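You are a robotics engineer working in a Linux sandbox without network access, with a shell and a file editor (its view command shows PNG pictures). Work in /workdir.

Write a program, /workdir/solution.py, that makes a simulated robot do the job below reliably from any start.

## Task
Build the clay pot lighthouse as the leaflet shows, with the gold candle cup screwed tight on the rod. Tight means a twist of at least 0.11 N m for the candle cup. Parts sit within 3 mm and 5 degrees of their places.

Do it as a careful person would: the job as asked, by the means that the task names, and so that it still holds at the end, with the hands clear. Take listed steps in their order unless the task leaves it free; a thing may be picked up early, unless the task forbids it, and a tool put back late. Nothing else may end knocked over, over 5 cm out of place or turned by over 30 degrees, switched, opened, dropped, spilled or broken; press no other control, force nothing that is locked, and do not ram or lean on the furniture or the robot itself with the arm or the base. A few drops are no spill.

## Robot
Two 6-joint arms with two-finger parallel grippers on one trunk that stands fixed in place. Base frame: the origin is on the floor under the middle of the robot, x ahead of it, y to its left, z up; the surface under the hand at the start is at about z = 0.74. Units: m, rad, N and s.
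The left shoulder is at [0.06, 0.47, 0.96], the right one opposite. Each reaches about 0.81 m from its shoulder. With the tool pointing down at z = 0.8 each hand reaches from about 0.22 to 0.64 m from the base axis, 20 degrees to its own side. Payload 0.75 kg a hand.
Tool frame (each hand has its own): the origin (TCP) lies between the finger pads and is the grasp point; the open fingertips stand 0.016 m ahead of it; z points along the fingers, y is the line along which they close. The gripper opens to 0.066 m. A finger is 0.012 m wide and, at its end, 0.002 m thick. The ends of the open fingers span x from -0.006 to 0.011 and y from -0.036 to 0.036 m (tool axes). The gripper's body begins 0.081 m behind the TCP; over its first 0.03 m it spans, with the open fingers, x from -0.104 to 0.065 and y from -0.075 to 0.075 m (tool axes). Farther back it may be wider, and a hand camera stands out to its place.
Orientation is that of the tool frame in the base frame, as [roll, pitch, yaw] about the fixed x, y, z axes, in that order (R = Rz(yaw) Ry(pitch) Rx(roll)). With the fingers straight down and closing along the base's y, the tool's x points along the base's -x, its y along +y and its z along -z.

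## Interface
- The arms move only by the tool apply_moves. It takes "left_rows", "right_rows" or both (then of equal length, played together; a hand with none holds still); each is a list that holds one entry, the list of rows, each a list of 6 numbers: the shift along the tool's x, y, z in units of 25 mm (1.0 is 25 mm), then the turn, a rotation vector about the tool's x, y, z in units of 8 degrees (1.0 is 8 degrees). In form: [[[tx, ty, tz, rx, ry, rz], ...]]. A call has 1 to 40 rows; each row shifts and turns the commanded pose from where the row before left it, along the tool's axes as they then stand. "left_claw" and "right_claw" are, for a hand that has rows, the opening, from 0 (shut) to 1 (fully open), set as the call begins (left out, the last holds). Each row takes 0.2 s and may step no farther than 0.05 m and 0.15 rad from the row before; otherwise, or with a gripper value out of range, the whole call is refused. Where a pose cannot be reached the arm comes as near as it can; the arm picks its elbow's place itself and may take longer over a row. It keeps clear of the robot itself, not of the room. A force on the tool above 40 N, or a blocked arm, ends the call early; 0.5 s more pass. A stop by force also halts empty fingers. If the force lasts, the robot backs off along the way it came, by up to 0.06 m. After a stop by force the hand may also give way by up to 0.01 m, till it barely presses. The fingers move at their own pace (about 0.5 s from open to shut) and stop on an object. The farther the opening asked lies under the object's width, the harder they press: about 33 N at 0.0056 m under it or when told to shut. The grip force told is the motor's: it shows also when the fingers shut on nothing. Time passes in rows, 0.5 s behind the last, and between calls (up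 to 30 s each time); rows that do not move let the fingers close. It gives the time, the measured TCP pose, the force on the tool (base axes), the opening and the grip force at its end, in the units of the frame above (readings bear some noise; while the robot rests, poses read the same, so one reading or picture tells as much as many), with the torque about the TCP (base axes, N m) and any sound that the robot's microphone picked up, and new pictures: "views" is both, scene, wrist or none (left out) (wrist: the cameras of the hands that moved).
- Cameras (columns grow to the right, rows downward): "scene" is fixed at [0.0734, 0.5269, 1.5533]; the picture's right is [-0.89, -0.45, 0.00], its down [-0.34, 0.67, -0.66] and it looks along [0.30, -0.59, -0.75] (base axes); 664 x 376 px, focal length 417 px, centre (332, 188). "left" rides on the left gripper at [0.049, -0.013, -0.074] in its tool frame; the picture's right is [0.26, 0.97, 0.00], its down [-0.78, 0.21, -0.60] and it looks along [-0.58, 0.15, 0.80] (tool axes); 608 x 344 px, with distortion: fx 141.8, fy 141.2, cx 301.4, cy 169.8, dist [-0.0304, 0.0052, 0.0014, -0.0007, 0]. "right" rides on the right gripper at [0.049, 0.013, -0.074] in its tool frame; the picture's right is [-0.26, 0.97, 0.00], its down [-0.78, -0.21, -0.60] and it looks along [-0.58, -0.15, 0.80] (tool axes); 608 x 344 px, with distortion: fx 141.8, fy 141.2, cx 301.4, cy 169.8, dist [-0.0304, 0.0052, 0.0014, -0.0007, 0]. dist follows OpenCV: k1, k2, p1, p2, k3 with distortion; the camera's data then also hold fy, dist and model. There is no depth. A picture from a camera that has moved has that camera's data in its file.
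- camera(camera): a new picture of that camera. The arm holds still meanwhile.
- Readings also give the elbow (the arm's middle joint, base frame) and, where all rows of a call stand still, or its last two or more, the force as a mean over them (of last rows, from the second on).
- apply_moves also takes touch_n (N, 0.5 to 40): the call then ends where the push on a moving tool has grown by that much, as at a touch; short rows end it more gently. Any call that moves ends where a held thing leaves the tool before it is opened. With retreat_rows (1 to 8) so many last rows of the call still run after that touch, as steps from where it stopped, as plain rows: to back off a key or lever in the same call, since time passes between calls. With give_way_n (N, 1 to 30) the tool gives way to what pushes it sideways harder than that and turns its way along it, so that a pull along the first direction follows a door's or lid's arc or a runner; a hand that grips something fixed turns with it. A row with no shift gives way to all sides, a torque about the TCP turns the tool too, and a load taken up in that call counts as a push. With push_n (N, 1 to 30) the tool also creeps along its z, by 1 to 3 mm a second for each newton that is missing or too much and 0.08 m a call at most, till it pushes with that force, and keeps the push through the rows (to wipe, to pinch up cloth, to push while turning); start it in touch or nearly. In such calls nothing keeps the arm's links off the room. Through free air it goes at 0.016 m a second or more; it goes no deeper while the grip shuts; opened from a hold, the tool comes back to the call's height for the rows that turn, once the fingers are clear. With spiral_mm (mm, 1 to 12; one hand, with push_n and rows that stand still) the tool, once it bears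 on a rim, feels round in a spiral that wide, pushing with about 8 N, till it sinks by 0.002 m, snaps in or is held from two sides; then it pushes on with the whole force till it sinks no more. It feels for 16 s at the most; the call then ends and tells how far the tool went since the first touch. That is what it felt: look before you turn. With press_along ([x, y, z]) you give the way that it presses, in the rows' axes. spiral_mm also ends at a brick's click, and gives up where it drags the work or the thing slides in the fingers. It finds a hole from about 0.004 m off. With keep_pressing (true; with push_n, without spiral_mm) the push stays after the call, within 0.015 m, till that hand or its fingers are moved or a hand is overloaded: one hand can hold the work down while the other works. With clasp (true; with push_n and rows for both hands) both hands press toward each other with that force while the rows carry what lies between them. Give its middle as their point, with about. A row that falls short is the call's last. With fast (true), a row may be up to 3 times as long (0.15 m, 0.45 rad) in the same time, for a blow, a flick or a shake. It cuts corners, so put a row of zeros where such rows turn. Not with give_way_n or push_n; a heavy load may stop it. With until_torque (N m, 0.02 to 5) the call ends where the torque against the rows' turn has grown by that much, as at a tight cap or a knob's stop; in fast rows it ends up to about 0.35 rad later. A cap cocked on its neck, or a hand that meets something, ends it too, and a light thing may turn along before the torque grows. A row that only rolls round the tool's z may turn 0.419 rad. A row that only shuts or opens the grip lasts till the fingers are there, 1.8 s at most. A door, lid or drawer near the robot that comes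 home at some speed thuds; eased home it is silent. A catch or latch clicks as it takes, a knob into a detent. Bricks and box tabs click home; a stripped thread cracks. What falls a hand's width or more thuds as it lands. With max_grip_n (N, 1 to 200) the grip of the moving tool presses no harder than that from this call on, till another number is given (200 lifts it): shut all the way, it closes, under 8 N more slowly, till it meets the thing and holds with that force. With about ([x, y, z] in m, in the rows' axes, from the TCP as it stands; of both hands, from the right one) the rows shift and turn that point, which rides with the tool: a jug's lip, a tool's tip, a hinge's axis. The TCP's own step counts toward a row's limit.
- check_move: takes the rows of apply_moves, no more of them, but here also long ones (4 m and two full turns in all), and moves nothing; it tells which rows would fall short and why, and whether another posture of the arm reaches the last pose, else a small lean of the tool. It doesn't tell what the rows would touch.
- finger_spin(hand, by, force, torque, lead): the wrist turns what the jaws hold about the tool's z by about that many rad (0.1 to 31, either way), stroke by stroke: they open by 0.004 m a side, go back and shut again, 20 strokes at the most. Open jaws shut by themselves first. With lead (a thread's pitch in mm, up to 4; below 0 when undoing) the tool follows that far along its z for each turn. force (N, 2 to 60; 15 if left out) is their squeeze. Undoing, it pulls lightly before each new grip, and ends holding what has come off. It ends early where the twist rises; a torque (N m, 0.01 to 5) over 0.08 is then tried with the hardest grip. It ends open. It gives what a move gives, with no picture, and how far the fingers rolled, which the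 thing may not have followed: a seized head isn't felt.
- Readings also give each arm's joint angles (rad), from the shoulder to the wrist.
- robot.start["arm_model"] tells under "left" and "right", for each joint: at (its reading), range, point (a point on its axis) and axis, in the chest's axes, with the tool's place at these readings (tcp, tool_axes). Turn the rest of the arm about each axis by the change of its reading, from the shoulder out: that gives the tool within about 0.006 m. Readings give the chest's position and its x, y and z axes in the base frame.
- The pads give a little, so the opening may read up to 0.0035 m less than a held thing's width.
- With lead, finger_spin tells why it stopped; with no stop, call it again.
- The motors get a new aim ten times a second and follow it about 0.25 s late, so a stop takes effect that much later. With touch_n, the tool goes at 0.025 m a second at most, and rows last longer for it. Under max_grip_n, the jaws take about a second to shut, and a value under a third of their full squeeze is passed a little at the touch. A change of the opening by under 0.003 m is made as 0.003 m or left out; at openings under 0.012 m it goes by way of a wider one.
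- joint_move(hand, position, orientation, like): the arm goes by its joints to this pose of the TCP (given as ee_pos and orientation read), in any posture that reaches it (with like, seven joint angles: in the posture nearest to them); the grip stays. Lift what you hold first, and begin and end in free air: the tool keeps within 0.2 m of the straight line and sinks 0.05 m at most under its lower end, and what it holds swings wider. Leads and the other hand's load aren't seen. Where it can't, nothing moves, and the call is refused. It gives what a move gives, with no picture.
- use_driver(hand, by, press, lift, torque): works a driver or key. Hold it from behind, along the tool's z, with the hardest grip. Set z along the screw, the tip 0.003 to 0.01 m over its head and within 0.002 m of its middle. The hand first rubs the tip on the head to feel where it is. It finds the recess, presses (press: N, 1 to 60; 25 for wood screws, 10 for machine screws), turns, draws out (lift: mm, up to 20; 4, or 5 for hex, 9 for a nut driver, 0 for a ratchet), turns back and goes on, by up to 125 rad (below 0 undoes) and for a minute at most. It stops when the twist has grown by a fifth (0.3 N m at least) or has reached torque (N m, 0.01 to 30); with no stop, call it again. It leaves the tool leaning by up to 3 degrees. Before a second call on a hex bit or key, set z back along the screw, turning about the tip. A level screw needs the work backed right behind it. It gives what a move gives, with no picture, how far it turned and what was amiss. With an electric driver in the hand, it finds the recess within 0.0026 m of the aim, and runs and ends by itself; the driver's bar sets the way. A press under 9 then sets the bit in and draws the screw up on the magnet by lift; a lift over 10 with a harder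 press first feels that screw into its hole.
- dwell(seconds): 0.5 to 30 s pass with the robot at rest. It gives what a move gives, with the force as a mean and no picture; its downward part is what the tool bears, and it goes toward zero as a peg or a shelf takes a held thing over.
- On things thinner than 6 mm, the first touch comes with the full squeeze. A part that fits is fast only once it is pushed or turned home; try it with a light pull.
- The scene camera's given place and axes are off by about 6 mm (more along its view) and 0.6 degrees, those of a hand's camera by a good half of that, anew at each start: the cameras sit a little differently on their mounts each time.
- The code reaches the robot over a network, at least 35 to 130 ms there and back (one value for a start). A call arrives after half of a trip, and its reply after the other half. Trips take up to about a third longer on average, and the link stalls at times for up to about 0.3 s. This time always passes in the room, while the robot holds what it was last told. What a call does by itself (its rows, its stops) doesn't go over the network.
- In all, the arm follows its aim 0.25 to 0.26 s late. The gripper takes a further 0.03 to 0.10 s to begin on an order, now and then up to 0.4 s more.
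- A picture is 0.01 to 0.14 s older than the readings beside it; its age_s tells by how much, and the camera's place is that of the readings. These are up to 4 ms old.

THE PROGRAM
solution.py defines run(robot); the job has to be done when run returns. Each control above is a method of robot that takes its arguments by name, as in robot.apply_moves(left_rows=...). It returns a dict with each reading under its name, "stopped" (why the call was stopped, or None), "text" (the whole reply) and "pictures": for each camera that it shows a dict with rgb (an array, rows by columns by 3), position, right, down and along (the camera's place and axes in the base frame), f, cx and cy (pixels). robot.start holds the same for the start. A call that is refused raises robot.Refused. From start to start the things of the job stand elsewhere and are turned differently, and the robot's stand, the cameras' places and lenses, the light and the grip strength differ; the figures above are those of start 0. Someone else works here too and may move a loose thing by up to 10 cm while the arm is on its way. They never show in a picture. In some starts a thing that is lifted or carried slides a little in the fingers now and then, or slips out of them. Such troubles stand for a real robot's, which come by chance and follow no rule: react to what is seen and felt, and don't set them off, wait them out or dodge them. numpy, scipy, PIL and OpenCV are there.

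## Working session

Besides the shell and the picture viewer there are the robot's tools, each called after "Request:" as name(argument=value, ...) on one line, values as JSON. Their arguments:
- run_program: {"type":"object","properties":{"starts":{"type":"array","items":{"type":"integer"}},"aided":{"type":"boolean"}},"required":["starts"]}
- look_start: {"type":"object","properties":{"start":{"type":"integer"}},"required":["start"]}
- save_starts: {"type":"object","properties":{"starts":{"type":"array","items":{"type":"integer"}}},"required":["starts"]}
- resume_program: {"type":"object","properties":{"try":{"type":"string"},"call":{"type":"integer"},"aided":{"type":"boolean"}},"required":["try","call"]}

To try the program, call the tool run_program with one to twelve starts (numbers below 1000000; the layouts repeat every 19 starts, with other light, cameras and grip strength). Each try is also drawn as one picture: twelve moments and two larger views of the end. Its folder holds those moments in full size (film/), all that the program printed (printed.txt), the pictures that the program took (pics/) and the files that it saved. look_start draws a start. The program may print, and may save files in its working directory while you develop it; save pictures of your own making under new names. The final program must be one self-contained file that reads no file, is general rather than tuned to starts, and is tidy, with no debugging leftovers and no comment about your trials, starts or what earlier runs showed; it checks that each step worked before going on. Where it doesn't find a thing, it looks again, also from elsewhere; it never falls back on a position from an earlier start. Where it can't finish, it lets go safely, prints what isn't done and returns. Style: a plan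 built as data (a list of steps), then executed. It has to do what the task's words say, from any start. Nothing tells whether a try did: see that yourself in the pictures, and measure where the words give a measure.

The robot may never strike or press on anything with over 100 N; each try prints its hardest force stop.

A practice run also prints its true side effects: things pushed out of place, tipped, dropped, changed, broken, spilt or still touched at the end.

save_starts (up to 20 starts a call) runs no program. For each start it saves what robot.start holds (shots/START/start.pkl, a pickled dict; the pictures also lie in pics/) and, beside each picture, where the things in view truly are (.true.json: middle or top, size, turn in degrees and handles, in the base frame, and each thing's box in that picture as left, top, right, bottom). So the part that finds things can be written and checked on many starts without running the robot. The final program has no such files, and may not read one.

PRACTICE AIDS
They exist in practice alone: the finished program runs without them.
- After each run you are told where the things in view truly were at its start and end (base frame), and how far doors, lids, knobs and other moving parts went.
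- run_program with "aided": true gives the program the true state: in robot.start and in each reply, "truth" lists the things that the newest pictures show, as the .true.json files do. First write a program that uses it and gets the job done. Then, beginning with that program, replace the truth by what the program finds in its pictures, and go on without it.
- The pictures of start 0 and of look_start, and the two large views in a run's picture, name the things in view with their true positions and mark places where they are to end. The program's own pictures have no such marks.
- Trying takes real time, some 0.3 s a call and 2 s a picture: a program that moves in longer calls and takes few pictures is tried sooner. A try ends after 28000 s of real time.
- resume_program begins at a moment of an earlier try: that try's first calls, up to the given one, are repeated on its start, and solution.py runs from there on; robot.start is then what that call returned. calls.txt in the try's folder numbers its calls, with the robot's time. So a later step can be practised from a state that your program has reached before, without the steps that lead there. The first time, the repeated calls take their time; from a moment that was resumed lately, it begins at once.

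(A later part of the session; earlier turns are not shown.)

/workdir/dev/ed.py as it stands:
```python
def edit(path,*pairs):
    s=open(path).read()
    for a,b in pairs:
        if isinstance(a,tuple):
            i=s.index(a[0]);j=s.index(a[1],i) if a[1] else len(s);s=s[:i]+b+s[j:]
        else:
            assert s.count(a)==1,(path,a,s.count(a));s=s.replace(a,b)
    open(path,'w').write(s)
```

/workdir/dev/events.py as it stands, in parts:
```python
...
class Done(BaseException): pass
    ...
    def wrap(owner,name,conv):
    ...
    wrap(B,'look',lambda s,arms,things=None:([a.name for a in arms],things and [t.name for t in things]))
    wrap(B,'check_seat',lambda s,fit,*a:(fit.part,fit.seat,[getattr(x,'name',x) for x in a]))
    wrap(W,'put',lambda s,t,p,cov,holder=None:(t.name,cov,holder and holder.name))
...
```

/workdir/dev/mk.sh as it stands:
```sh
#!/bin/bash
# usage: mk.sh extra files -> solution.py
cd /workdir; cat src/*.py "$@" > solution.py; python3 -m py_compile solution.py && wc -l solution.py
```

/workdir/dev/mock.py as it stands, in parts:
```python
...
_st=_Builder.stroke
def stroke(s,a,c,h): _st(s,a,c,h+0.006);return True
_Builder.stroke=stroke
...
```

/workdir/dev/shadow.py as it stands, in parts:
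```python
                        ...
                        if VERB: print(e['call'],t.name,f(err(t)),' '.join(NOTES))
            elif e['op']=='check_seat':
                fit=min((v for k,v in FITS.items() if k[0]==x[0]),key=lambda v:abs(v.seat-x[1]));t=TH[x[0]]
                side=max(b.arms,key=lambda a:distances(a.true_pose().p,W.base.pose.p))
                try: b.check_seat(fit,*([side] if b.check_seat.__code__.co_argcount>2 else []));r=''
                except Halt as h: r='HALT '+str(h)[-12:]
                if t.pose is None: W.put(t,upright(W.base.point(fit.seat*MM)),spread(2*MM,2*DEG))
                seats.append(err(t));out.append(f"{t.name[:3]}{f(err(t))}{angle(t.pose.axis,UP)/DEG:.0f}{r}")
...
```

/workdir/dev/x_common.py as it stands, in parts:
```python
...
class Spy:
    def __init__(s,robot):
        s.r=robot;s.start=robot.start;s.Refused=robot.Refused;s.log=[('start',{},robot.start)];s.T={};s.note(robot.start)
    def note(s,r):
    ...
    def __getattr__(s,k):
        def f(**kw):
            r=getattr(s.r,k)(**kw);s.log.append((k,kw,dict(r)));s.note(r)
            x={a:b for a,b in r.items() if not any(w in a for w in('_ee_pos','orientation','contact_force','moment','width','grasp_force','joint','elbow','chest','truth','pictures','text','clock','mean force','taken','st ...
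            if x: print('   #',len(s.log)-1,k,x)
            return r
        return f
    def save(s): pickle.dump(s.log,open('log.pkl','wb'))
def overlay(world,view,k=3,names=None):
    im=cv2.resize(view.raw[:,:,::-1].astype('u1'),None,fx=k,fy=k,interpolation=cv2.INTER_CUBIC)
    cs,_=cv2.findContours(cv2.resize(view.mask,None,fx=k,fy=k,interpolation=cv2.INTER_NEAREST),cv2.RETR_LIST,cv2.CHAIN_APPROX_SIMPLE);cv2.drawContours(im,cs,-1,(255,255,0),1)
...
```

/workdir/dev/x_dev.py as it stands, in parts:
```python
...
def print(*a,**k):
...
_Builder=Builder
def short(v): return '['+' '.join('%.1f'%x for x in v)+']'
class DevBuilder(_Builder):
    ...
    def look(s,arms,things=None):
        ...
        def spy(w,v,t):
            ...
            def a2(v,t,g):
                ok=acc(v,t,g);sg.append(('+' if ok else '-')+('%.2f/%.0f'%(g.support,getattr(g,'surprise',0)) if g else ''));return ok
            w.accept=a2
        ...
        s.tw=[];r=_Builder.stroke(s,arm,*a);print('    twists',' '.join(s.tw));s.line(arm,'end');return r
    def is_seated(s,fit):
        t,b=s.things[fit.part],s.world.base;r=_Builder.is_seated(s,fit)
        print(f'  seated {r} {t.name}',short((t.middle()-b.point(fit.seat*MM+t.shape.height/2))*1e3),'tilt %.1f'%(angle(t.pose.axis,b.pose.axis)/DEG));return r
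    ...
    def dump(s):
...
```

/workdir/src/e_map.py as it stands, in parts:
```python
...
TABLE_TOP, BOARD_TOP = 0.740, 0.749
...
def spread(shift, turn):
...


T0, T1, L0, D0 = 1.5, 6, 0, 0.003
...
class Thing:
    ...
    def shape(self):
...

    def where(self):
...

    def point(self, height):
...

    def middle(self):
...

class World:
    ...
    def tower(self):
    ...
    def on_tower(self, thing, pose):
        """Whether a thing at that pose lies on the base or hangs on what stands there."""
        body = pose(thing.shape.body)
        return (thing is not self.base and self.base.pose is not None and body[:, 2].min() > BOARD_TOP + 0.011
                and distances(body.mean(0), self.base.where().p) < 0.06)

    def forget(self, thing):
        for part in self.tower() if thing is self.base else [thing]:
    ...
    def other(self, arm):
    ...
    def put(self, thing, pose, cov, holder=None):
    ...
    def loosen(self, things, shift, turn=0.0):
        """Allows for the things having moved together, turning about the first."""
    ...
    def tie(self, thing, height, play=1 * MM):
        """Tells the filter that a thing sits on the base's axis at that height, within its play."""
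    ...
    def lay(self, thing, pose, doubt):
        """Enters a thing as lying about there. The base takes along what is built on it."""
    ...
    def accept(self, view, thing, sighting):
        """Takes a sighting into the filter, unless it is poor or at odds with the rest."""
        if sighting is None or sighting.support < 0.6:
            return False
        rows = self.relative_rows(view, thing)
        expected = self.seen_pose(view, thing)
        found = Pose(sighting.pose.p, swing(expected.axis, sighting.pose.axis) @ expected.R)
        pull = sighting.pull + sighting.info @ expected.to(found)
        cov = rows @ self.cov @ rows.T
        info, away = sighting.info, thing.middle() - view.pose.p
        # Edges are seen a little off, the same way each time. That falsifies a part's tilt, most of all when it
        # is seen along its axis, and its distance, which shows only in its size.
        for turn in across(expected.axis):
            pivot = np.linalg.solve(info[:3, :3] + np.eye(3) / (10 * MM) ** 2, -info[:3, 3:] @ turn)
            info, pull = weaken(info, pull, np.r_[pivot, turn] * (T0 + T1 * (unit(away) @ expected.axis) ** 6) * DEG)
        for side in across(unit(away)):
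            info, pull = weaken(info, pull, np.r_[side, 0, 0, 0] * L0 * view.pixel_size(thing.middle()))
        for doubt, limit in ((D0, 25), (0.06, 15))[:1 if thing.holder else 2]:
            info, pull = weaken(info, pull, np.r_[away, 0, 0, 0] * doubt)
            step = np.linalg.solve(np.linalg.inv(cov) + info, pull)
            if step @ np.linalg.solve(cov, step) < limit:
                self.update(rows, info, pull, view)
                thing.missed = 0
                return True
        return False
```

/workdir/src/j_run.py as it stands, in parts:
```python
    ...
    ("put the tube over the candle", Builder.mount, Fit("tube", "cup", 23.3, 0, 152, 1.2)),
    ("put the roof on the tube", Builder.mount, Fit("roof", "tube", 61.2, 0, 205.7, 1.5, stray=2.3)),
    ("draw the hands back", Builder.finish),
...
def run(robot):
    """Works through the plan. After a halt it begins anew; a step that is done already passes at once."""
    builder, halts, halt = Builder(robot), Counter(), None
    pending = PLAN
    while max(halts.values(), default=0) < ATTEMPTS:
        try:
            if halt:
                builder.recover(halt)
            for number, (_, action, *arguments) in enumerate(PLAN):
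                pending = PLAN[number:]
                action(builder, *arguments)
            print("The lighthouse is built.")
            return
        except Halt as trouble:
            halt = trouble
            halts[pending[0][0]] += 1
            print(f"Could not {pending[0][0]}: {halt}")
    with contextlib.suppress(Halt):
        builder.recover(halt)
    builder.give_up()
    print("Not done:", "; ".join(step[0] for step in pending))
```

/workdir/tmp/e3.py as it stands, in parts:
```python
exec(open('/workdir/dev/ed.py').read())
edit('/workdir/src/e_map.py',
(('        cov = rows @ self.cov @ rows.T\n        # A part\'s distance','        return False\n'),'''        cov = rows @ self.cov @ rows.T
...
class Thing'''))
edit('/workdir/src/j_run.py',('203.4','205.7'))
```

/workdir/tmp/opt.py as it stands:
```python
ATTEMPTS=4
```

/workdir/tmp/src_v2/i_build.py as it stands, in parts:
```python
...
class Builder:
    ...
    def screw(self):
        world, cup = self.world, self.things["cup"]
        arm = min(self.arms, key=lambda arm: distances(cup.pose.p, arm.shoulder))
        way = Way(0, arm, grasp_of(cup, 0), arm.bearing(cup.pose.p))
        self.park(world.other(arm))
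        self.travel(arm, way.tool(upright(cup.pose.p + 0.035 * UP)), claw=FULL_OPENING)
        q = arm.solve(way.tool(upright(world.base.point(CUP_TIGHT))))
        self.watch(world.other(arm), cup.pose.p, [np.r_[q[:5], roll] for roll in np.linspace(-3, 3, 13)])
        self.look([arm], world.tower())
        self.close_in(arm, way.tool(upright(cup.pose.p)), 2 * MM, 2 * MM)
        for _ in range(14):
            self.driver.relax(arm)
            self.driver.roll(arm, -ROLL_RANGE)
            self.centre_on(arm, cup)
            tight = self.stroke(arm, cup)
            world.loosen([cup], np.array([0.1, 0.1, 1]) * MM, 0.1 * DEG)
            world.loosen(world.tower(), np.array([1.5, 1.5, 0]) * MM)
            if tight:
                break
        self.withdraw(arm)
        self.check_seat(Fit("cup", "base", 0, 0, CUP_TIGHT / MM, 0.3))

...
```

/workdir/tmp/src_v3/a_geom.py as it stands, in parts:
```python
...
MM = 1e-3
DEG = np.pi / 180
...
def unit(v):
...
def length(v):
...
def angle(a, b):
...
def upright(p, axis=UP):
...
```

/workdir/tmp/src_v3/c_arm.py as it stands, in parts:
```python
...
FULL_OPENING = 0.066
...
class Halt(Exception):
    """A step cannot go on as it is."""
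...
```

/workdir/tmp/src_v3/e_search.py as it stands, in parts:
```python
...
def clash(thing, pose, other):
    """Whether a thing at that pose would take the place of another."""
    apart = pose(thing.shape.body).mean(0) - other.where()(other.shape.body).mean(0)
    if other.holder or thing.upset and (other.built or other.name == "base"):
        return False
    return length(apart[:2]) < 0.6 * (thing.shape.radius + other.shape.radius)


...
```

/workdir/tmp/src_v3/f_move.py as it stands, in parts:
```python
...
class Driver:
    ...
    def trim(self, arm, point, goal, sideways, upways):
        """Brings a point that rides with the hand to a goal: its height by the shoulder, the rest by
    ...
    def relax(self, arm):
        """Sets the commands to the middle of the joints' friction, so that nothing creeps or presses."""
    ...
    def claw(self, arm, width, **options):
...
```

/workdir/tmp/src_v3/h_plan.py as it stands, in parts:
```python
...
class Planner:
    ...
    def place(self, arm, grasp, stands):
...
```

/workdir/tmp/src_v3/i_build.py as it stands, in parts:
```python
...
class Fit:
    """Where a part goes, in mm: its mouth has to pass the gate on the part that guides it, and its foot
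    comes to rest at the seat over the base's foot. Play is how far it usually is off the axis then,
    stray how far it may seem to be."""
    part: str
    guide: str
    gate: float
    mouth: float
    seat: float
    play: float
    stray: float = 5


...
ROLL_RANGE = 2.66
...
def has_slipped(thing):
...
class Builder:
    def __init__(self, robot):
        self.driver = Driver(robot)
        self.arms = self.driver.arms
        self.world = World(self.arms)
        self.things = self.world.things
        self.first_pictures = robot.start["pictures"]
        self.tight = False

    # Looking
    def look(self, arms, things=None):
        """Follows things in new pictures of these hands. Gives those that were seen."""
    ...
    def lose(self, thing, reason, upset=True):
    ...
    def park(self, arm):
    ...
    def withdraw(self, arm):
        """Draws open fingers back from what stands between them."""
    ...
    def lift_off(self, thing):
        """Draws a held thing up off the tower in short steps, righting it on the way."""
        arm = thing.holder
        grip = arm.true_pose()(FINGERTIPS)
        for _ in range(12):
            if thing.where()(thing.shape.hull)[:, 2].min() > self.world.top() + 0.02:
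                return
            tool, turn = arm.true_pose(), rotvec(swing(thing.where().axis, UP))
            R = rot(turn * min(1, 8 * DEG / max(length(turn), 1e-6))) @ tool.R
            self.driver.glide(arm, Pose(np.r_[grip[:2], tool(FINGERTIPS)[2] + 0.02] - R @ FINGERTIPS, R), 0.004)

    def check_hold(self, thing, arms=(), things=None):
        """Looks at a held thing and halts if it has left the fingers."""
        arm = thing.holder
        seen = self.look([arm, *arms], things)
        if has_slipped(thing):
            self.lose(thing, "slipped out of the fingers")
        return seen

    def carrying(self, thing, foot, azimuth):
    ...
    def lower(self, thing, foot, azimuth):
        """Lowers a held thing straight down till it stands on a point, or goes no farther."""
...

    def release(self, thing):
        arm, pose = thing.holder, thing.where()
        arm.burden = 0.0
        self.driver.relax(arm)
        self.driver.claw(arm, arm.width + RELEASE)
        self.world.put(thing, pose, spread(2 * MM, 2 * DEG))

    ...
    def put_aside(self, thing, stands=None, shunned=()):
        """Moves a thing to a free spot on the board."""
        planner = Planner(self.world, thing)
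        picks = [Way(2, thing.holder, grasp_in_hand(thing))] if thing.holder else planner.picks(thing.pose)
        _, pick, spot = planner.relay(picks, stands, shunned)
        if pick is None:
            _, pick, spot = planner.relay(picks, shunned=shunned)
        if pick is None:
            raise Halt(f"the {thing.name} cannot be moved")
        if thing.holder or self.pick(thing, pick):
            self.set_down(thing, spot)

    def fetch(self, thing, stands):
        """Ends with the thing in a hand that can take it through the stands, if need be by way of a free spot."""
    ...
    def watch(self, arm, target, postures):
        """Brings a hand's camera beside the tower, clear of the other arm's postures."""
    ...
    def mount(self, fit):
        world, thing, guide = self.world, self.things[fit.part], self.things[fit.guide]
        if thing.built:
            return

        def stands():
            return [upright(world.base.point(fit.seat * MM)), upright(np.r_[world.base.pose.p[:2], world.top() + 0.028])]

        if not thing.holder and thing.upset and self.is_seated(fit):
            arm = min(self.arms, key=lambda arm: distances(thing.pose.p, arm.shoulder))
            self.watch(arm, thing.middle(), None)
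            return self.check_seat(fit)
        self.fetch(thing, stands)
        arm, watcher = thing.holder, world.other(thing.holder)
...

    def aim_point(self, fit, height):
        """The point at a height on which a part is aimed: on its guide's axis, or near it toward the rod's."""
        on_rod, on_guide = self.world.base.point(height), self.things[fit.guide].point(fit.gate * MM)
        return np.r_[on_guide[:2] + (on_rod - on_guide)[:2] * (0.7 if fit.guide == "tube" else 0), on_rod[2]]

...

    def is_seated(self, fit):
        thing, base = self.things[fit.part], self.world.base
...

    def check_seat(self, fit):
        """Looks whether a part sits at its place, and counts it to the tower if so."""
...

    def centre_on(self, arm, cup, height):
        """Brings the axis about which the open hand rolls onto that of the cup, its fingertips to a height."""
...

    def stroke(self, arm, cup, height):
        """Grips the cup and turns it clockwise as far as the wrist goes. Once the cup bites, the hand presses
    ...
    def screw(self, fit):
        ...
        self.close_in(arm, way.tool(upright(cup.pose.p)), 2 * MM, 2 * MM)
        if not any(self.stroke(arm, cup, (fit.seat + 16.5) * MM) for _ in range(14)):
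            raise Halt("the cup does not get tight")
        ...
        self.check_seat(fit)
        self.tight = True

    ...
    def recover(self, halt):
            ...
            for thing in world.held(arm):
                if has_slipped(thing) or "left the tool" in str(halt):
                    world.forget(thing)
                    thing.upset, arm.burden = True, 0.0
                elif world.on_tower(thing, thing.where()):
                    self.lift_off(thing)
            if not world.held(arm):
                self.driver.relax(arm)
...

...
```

```bash
cd /workdir; export OMP_NUM_THREADS=1; sed -i 's/^T0, T1, L0, D0 = .*/T0, T1, L0, D0 = 1.2, 4, 0.1, 0.006/' src/e_map.py; for r in runs/02[23]_*; do echo $r $(grep "^== \|dip" $r/dev.txt | awk '/^==/{printf " |%s:",$2} /dip/{printf "%s",substr($2,1,1)}'); done;  python3 dev/shadow.py 023_start4,023_start7,022_start3,022_start4 "" v | grep "^[0-9]* \(red\|SEAT red\)" | cut -c1-200
```

```text
runs/022_start2 |0: |1:F |2:FTF |3:TF |4:TT |5:TT |6:TT |7:
runs/022_start3 |0: |1: |2:TT |3:TT |4:TF |5:TT |6:TFTT |7: |8:TFFFFFFTFFFFTF
runs/022_start4 |0: |1: |2:TF |3:TT |4:TT |5:TT |6:TT |7:
runs/022_start7 |0: |1:T |2:TT
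runs/023_start2 |0: |1:F |2:TF |3:TF |4:TT |5:TT |6: |6:TTT |7: |8:TT |9:TT |10:TF |10:TF |11:
runs/023_start3 |0: |2:TT |3:TT |4:TT |5:TF |6:TT |6:TT |6: |6:
runs/023_start4 |0: |2:TF |3:TT |4:TT |5: |5:TT |6:TT |7: |8:TF |9:TT |10:TT |10: |0: |10: |10:
runs/023_start7 |0: |1:T |2:TT |3:TT |4:TT |5:TT |6:TT |7: |6: |6: |6: |6:
47 red [0.7 1.3 1.7] l:red+0.98 l:cup+0.73 l:whi+0.91 l:bas+0.94 l:blu+0.94 l:tub+0.96 r:bas+0.91 r:blu+0.97 r:tub+0.94 r:cup+0.91 r:red+1.00
49 red [0.1 0.9 1.5] l:red+0.96 l:bas+0.76 r:bas+0.89 r:red+0.99
52 red [-0.3 0.7 2.1] l:red+1.00 l:bas+0.83 r:bas+0.90 r:red+1.00
55 red [0.2 1.4 2.0] l:red+0.96 l:bas+0.77 r:bas+0.90 r:red+0.96
57 red [-0.1 0.8 2.1] l:red+0.99 l:bas+0.80 r:bas+0.95 r:red+0.99
60 red [0.8 0.2 1.8] l:red+1.00 l:bas+0.75 r:bas+0.93 r:red+0.96
69 SEAT red[0.6 0.5 1.3]1 l:bas+0.73 l:red+0.94 r:bas+0.94 r:red+0.99
119 red [1.3 1.3 1.4] l:red+0.98 l:cup+0.70 l:bas+0.88 l:tub+0.97 r:bas+0.96 r:can+0.95 r:red+1.00 r:tub+0.94 r:roo+1.00
121 red [1.2 0.7 1.5] l:red+1.00 l:bas+0.78 r:bas+0.94 r:red+0.99
124 red [1.2 -0.2 0.5] l:red+0.98 l:bas+0.71 r:bas+0.92 r:red+1.00
126 red [0.7 1.0 1.1] l:red+0.99 l:bas+0.78 r:bas+0.90 r:red+1.00
130 red [1.3 0.2 0.3] l:red+1.00 l:bas+0.76 r:red+0.97 r:bas+0.89
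138 SEAT red[0.5 -1.0 0.4]0 l:bas+0.85 l:red+0.97 r:bas+0.94 r:red+1.00
44 red [-0.7 1.9 0.7] l:red+1.00 l:bas+0.83 l:tub+1.00 r:bas+0.80 r:blu+1.00 r:tub+0.94 r:red+1.00 r:roo+0.91
46 red [-0.8 1.8 1.5] l:red+1.00 l:bas+0.71 r:bas+0.78 r:red+0.98
49 red [-0.6 1.6 1.3] l:red+0.99 l:bas+0.61 r:bas+0.83 r:red+1.00
52 red [-0.7 1.5 0.7] l:red+0.99 l:bas+0.64 r:bas+0.83 r:red+1.00
54 red [-0.6 1.1 1.5] l:red+0.98 l:bas+0.69 r:bas+0.80 r:red+0.98
58 red [-0.3 1.6 0.9] l:red+0.98 l:bas+0.68 r:bas+0.87 r:red+0.98
65 SEAT red[0.7 1.2 0.0]0 l:bas+0.70 l:red+0.95 r:bas+0.85 r:red+1.00
42 red [2.1 2.8 1.4] l:red-0.97 l:red+0.97 l:whi+0.76 l:bas+0.91 l:cup+0.77 r:blu+0.93 r:bas+0.90 r:cup+1.00 r:tub+0.98 r:red+1.00
44 red [1.5 2.2 1.3] l:red+0.99 l:bas+0.83 r:bas+0.93 r:red+0.99
47 red [2.0 2.3 0.7] l:red+1.00 l:bas+0.86 r:bas+0.93 r:red+1.00
51 red [1.6 2.1 1.2] l:red+1.00 l:bas+0.78 r:bas+0.92 r:red+0.98
55 red [1.6 0.6 1.3] l:red+1.00 l:bas+0.86 r:bas+0.93 r:red+1.00
64 SEAT red[-0.1 -0.5 1.2]1 l:bas+0.72 l:red+0.96 r:bas+0.88 r:red+1.00
```

```bash
cd /workdir; export OMP_NUM_THREADS=1; cat > tmp/e4.py <<'E'
exec(open('/workdir/dev/ed.py').read())
edit('/workdir/src/e_map.py',
('T0, T1, L0, D0 = 1.2, 4, 0.1, 0.006\n\n\n',''),
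('(T0 + T1 * (unit(away) @ expected.axis) ** 6) * DEG)','(1.2 + 4 * (unit(away) @ expected.axis) ** 6) * DEG)'),
('* L0 * view','* 0.1 * view'),('((D0, 25)','((0.006, 25)'))
edit('/workdir/src/e_search.py',
('''    apart = pose(thing.shape.body).mean(0) - other.where()(other.shape.body).mean(0)
    if other.holder or thing.upset and (other.built or other.name == "base"):
        return False
''','''    body = pose(thing.shape.body)
    if other.holder or other.built or other.name == "base" and thing.upset and body[:, 2].min() > BOARD_TOP + 0.011:
        return False
    apart = body.mean(0) - other.where()(other.shape.body).mean(0)
'''))
edit('/workdir/src/i_build.py',
('''    comes to rest at the seat over the base's foot. Play is how far it usually is off the axis then,
    stray how far it may seem to be."""''','''    comes to rest at the seat over the base's foot. Play is how far it usually is off the axis then.
    A loose part has so much room there that the hand has to centre it."""'''),
('    stray: float = 5\n','    loose: bool = False\n'),
('        self.tight = False\n','        self.views, self.turned, self.tight = {}, 0.0, False\n'),
('''        if has_slipped(thing):
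            self.lose(thing, "slipped out of the fingers")
        return seen
''','''        if has_slipped(thing):
            raise Halt(f"the {thing.name} slipped out of the fingers")
'''),
('''        arm = thing.holder
        seen = self.look([arm, *arms], things)
''','''        self.look([thing.holder, *arms], things)
'''),
('''        if pick is None:
            raise Halt(f"the {thing.name} cannot be moved")
''','''        if pick is None and thing.holder:
            raise Halt(f"the {thing.name} finds no place")
        if pick is None:
            self.lose(thing, "cannot be reached", upset=False)
'''),
(('        if not thing.holder and thing.upset and self.is_seated(fit):','        self.fetch(thing, stands)'),''),
('''        if thing.built:
            return

''','''        if thing.built or self.has_fallen_home(fit):
            return

'''),
('''        with contextlib.suppress(Halt):
            self.lower(thing, self.aim_point(fit, fit.seat * MM), azimuth)
        self.release(thing)
        self.withdraw(arm)
        self.check_seat(fit)
''','''        if fit.loose:
            self.centre(thing, fit)
        else:
            with contextlib.suppress(Halt):
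                self.lower(thing, self.aim_point(fit, fit.seat * MM), azimuth)
        self.release(thing)
        self.withdraw(arm)
        if not self.is_seated(fit, watcher):
            raise Halt(f"the {thing.name} does not sit at its place")
'''),
('(0.7 if fit.guide == "tube" else 0)','(0.7 if fit.loose else 0)'),
(('    def is_seated(self, fit):','    def centre_on('),'''    def centre(self, thing, fit):
        """Brings a held part onto the rod's axis, just over its seat."""
        arm = thing.holder
        for tries in range(6):
            goal = self.world.base.point((fit.seat + 1.5) * MM)
            error = goal - thing.point(0)
            if length(error[:2]) < (0.8 + 0.15 * tries) * MM and error[2] > -2.5 * MM:
                return
            self.driver.trim(arm, thing.point(0), goal, 0.6 * MM, 1.3 * MM)
            self.check_hold(thing, [self.world.other(arm)], [thing] + self.world.tower())

    def is_seated(self, fit, watcher):
        """Looks from the side whether a part sits level at its place, and counts it to the tower if so."""
        world, thing = self.world, self.things[fit.part]
        world.loosen(world.tower(), np.array([1.5, 1.5, 0]) * MM)
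        for part in world.tower()[1:]:
            world.loosen([part], np.array([0.3, 0.3, 0.1]) * MM, 0.2 * DEG)
        world.put(thing, upright(world.base.point(fit.seat * MM)), spread(np.array([2.5, 2.5, 1]) * MM, 0.7 * DEG))
        thing.seat = fit.seat * MM
        thing.upset = thing not in self.look([watcher], world.tower())
        self.look([world.other(watcher)], world.tower())
        off = thing.middle() - world.base.point(fit.seat * MM + thing.shape.height / 2)
        if thing.upset or length(off[:2]) > (2.2 if fit.loose else 5) * MM or abs(off[2]) > 3 * MM:
            thing.seat = None
            return False
        world.tie(thing, fit.seat * MM, fit.play * MM)
        return True

    def has_fallen_home(self, fit):
        """Looks from both sides whether a part that was lost over the tower sits at its place."""
        world, thing = self.world, self.things[fit.part]
        pose = thing.pose
        if thing.holder or not thing.upset or not world.on_tower(thing, pose):
            return False
        for watcher in self.arms:
            self.park(world.other(watcher))
            self.watch(watcher, world.base.point(fit.seat * MM), None)
            if self.is_seated(fit, watcher):
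                return True
        thing.upset = True
        world.lay(thing, pose, 0.01)
        return False

'''),
('''        driver.relax(arm)
        driver.claw(arm, FULL_OPENING)
        world.loosen([cup]''','''        self.turned += roll + ROLL_RANGE
        driver.relax(arm)
        driver.claw(arm, FULL_OPENING)
        world.loosen([cup]'''),
(('        if not any(self.stroke(arm, cup,','        self.tight = True'),'''        for _ in range(14):
            if self.stroke(arm, cup, (fit.seat + 16.5) * MM) and (
                    self.turned > 5 * 2 * np.pi or cup.pose.p[2] < world.base.point((fit.seat + 2.5) * MM)[2]):
                break
        else:
            raise Halt("the cup does not get tight")
        world.tie(cup, fit.seat * MM, fit.play * MM)
        self.withdraw(arm)
'''),
('''                if has_slipped(thing) or "left the tool" in str(halt):
                    world.forget(thing)
                    thing.upset, arm.burden = True, 0.0
                elif world.on_tower(thing, thing.where()):
                    self.lift_off(thing)
''','''                pose = thing.where()
                if has_slipped(thing) or "left the tool" in str(halt):
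                    world.forget(thing)
                    thing.upset, arm.burden = True, 0.0
                    if world.on_tower(thing, pose):
                        world.lay(thing, pose, 0.01)
                elif world.on_tower(thing, pose):
                    self.lift_off(thing)
'''))
edit('/workdir/src/j_run.py',('stray=2.3','loose=True'))
edit('/workdir/dev/x_dev.py',
(('    def is_seated(s,fit):','    def release('),'''    def is_seated(s,fit,w):
        t,b=s.things[fit.part],s.world.base;tie=s.world.tie;o=[]
        def note(): o.append(short((t.middle()-b.point(fit.seat*MM+t.shape.height/2))*1e3)+' tilt %.1f'%(angle(t.pose.axis,b.pose.axis)/DEG))
        s.world.tie=lambda *a:(note(),tie(*a));r=_Builder.is_seated(s,fit,w);del s.world.tie;note();T=s.driver.robot.T
        print(f'  seated {r} {t.name} {o[0]} upset {t.upset}',*((short((np.array(T[t.name]['centre'])-T['base']['centre'])*1e3),T[t.name]['tilt']) if t.name in T else ()));return r
'''),
("+('%.2f/%.0f'%(g.support,getattr(g,'surprise',0)) if g else '')","+('%.2f'%g.support if g else '')"))
edit('/workdir/dev/events.py',("wrap(B,'check_seat',","wrap(B,'check_seat' if hasattr(B,'check_seat') else 'is_seated',"))
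edit('/workdir/dev/shadow.py',("e['op']=='check_seat'","e['op'] in('check_seat','is_seated')"),
(("                try: b.check_seat","                if t.pose is None"),"                r='' if b.is_seated(fit,side) else 'HALT'+'u'*t.upset\n"))
E
python3 tmp/e4.py; grep -n "check_seat\|stray" src/*.py; G="ALL\|start" dev/sh2.sh "" | cut -c1-300; dev/mk.sh dev/x_common.py tmp/opt.py dev/x_dev.py;  python3 dev/mock.py 2 | grep -v "look\|trim\|vs base\|truth" | tail -12
```

```text
023_start2 red[0.3 -0.1 0.3]0 whi[-0.2 0.1 0.4]0 blu[0.2 0.7 0.5]0 sau[0.7 0.5 0.7]0 cup[-0.2 0.3 1.1]0 cup[0.5 -0.4 1.2]0 can[-0.4 -0.4 0.1]0 tub[-0.6 0.5 1.2]0 roo[0.1 0.9 0.1]0 roo[0.3 0.8 -0.8]1
023_start3 red[0.1 1.2 0.3]0 whi[0.2 -0.5 0.9]0 blu[0.9 0.0 0.2]0 sau[-0.0 -1.2 1.1]0 cup[1.0 -0.1 1.1]0 cup[0.6 0.1 1.2]0
022_start7 red[0.2 0.6 -0.2]0
022_start2 red[0.9 -0.4 0.8]0 whi[-0.0 -0.0 0.6]0 blu[0.6 0.1 0.4]0 sau[0.9 0.4 0.4]0 cup[-0.2 0.2 0.7]0
ALL held rms 1.019  seats rms 0.752 z 0.75 rejected red8/468 bas5/462 tub1/150 cup9/206 sau13/327 blu6/353 whi2/381 roo4/97 can0/37
023_start4 red[0.4 1.1 0.6]0 whi[-0.6 0.7 0.6]0 blu[-0.1 1.6 0.5]0 sau[-0.7 1.5 0.9]0 cup[-0.3 0.3 1.1]0 cup[0.2 0.7 1.4]0 can[-0.4 0.3 0.5]0 tub[0.0 0.3 1.4]0 roo[-0.3 1.0 -0.4]1
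023_start7 red[0.6 0.7 -0.3]0 whi[0.4 0.3 0.4]0 blu[0.9 0.2 0.0]0 sau[0.7 -0.1 0.5]0 cup[0.2 0.6 0.4]0 cup[0.5 0.6 0.6]0
022_start3 red[0.7 1.2 0.1]0 whi[0.2 -0.2 0.8]0 blu[1.0 0.0 0.1]0 sau[0.8 -0.2 0.9]0 cup[0.8 0.0 1.4]0 cup[0.7 0.1 0.9]0 cup[0.3 0.2 0.8]0 can[0.5 -0.8 0.7]0 can[0.6 -0.7 1.3]0 can[0.6 -0.1 1.2]0
022_start4 red[-0.1 -0.4 1.2]0 whi[0.8 0.2 0.6]0 blu[0.7 -0.0 0.5]0 sau[0.6 0.1 0.8]0 cup[-0.5 -0.6 0.8]0 cup[-0.7 0.6 1.4]1 cup[-0.6 -0.1 1.2]0 cup[0.0 0.0 1.1]0
ALL held rms 1.182  seats rms 0.843 z 0.86 rejected red2/757 bas1/751 tub1/148 blu3/635 cup28/509 whi2/693 sau13/619 can2/159 roo4/92
2222 solution.py
    twists 30
    turn end @870 q6 -2.38 M 0.30 w 0.066 tip [-0.4 -0.5 166.5] tilt 1.5 est 158.0 | rel 339.0 0.74 base -91.0 [0.425, -0.042] 0
    turn t @878 q6 -2.38 M 0.30 w 0.0423 tip [-0.5 -0.5 166.6] tilt 1.5 est 158.0 | rel 339.0 0.74 base -91.0 [0.425, -0.042] 0
    twists 30
    turn end @881 q6 -2.38 M 0.30 w 0.066 tip [-0.5 -0.5 166.6] tilt 1.5 est 158.0 | rel 339.0 0.74 base -91.0 [0.425, -0.042] 0
    turn t @889 q6 -2.38 M 0.30 w 0.0423 tip [-0.5 -0.5 166.6] tilt 1.5 est 158.0 | rel 339.0 0.74 base -91.0 [0.425, -0.042] 0
    twists 30
    turn end @892 q6 -2.38 M 0.30 w 0.066 tip [-0.5 -0.5 166.6] tilt 1.5 est 158.0 | rel 339.0 0.74 base -91.0 [0.425, -0.042] 0
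!! screw the cup tight: the cup does not get tight @892
Could not screw the cup tight: the cup does not get tight
Not done: screw the cup tight; put the candle in the cup; put the tube over the candle; put the roof on the tube; draw the hands back
```

```bash
cd /workdir; export OMP_NUM_THREADS=1; python3 - <<'E'
exec(open('/workdir/dev/ed.py').read())
edit('dev/mock.py',("_st(s,a,c,h+0.006);return True","_st(s,a,c,h+0.006);s.turned+=40;return True"))
edit('dev/x_common.py',
("s.T={};s.note(robot.start)","s.T={};s.note(robot.start);s.f=open('stream.pkl','wb')"),
("s.log.append((k,kw,dict(r)));s.note(r)","pickle.dump((k,kw,dict(r)),s.f);s.log.append((k,None,{'clock':r['clock']}));s.note(r)"),
("    def save(s): pickle.dump(s.log,open('log.pkl','wb'))","""    def save(s):
        import os
        s.f.close();f=open('stream.pkl','rb');pickle.dump(s.log[:1]+[pickle.load(f) for _ in s.log[1:]],open('log.pkl','wb'));os.remove('stream.pkl')"""))
E
dev/mk.sh dev/x_common.py tmp/opt.py dev/x_dev.py;  python3 dev/mock.py 2 | grep -v "look\|trim\|vs base\|truth" | tail -8; ls -la runs/023_start2/*.pkl
```

```text
2224 solution.py
== 10 put the roof on the tube @315 t=0.0
  pick roof right lean 5 turn 0 score 1.79 @315
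   dip True moved [0.0 0.0 -14.0] left -1.8 @342
   release roof foot 207.3 true [0.74, 0.782] @343
  seated True roof [0.0 0.0 0.0] tilt 0.0 upset False [-11.0 -342.0 -69.0] 0
== 11 draw the hands back @348 t=0.0
The lighthouse is built.

-rw-r--r-- 1 agent agent     79802 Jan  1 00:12 runs/023_start2/first.pkl
-rw-r--r-- 1 agent agent 161994913 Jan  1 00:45 runs/023_start2/log.pkl
-rw-r--r-- 1 agent agent    978036 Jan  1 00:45 runs/023_start2/states.pkl
-rw-r--r-- 1 agent agent   6238353 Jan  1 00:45 runs/023_start2/views.pkl
```

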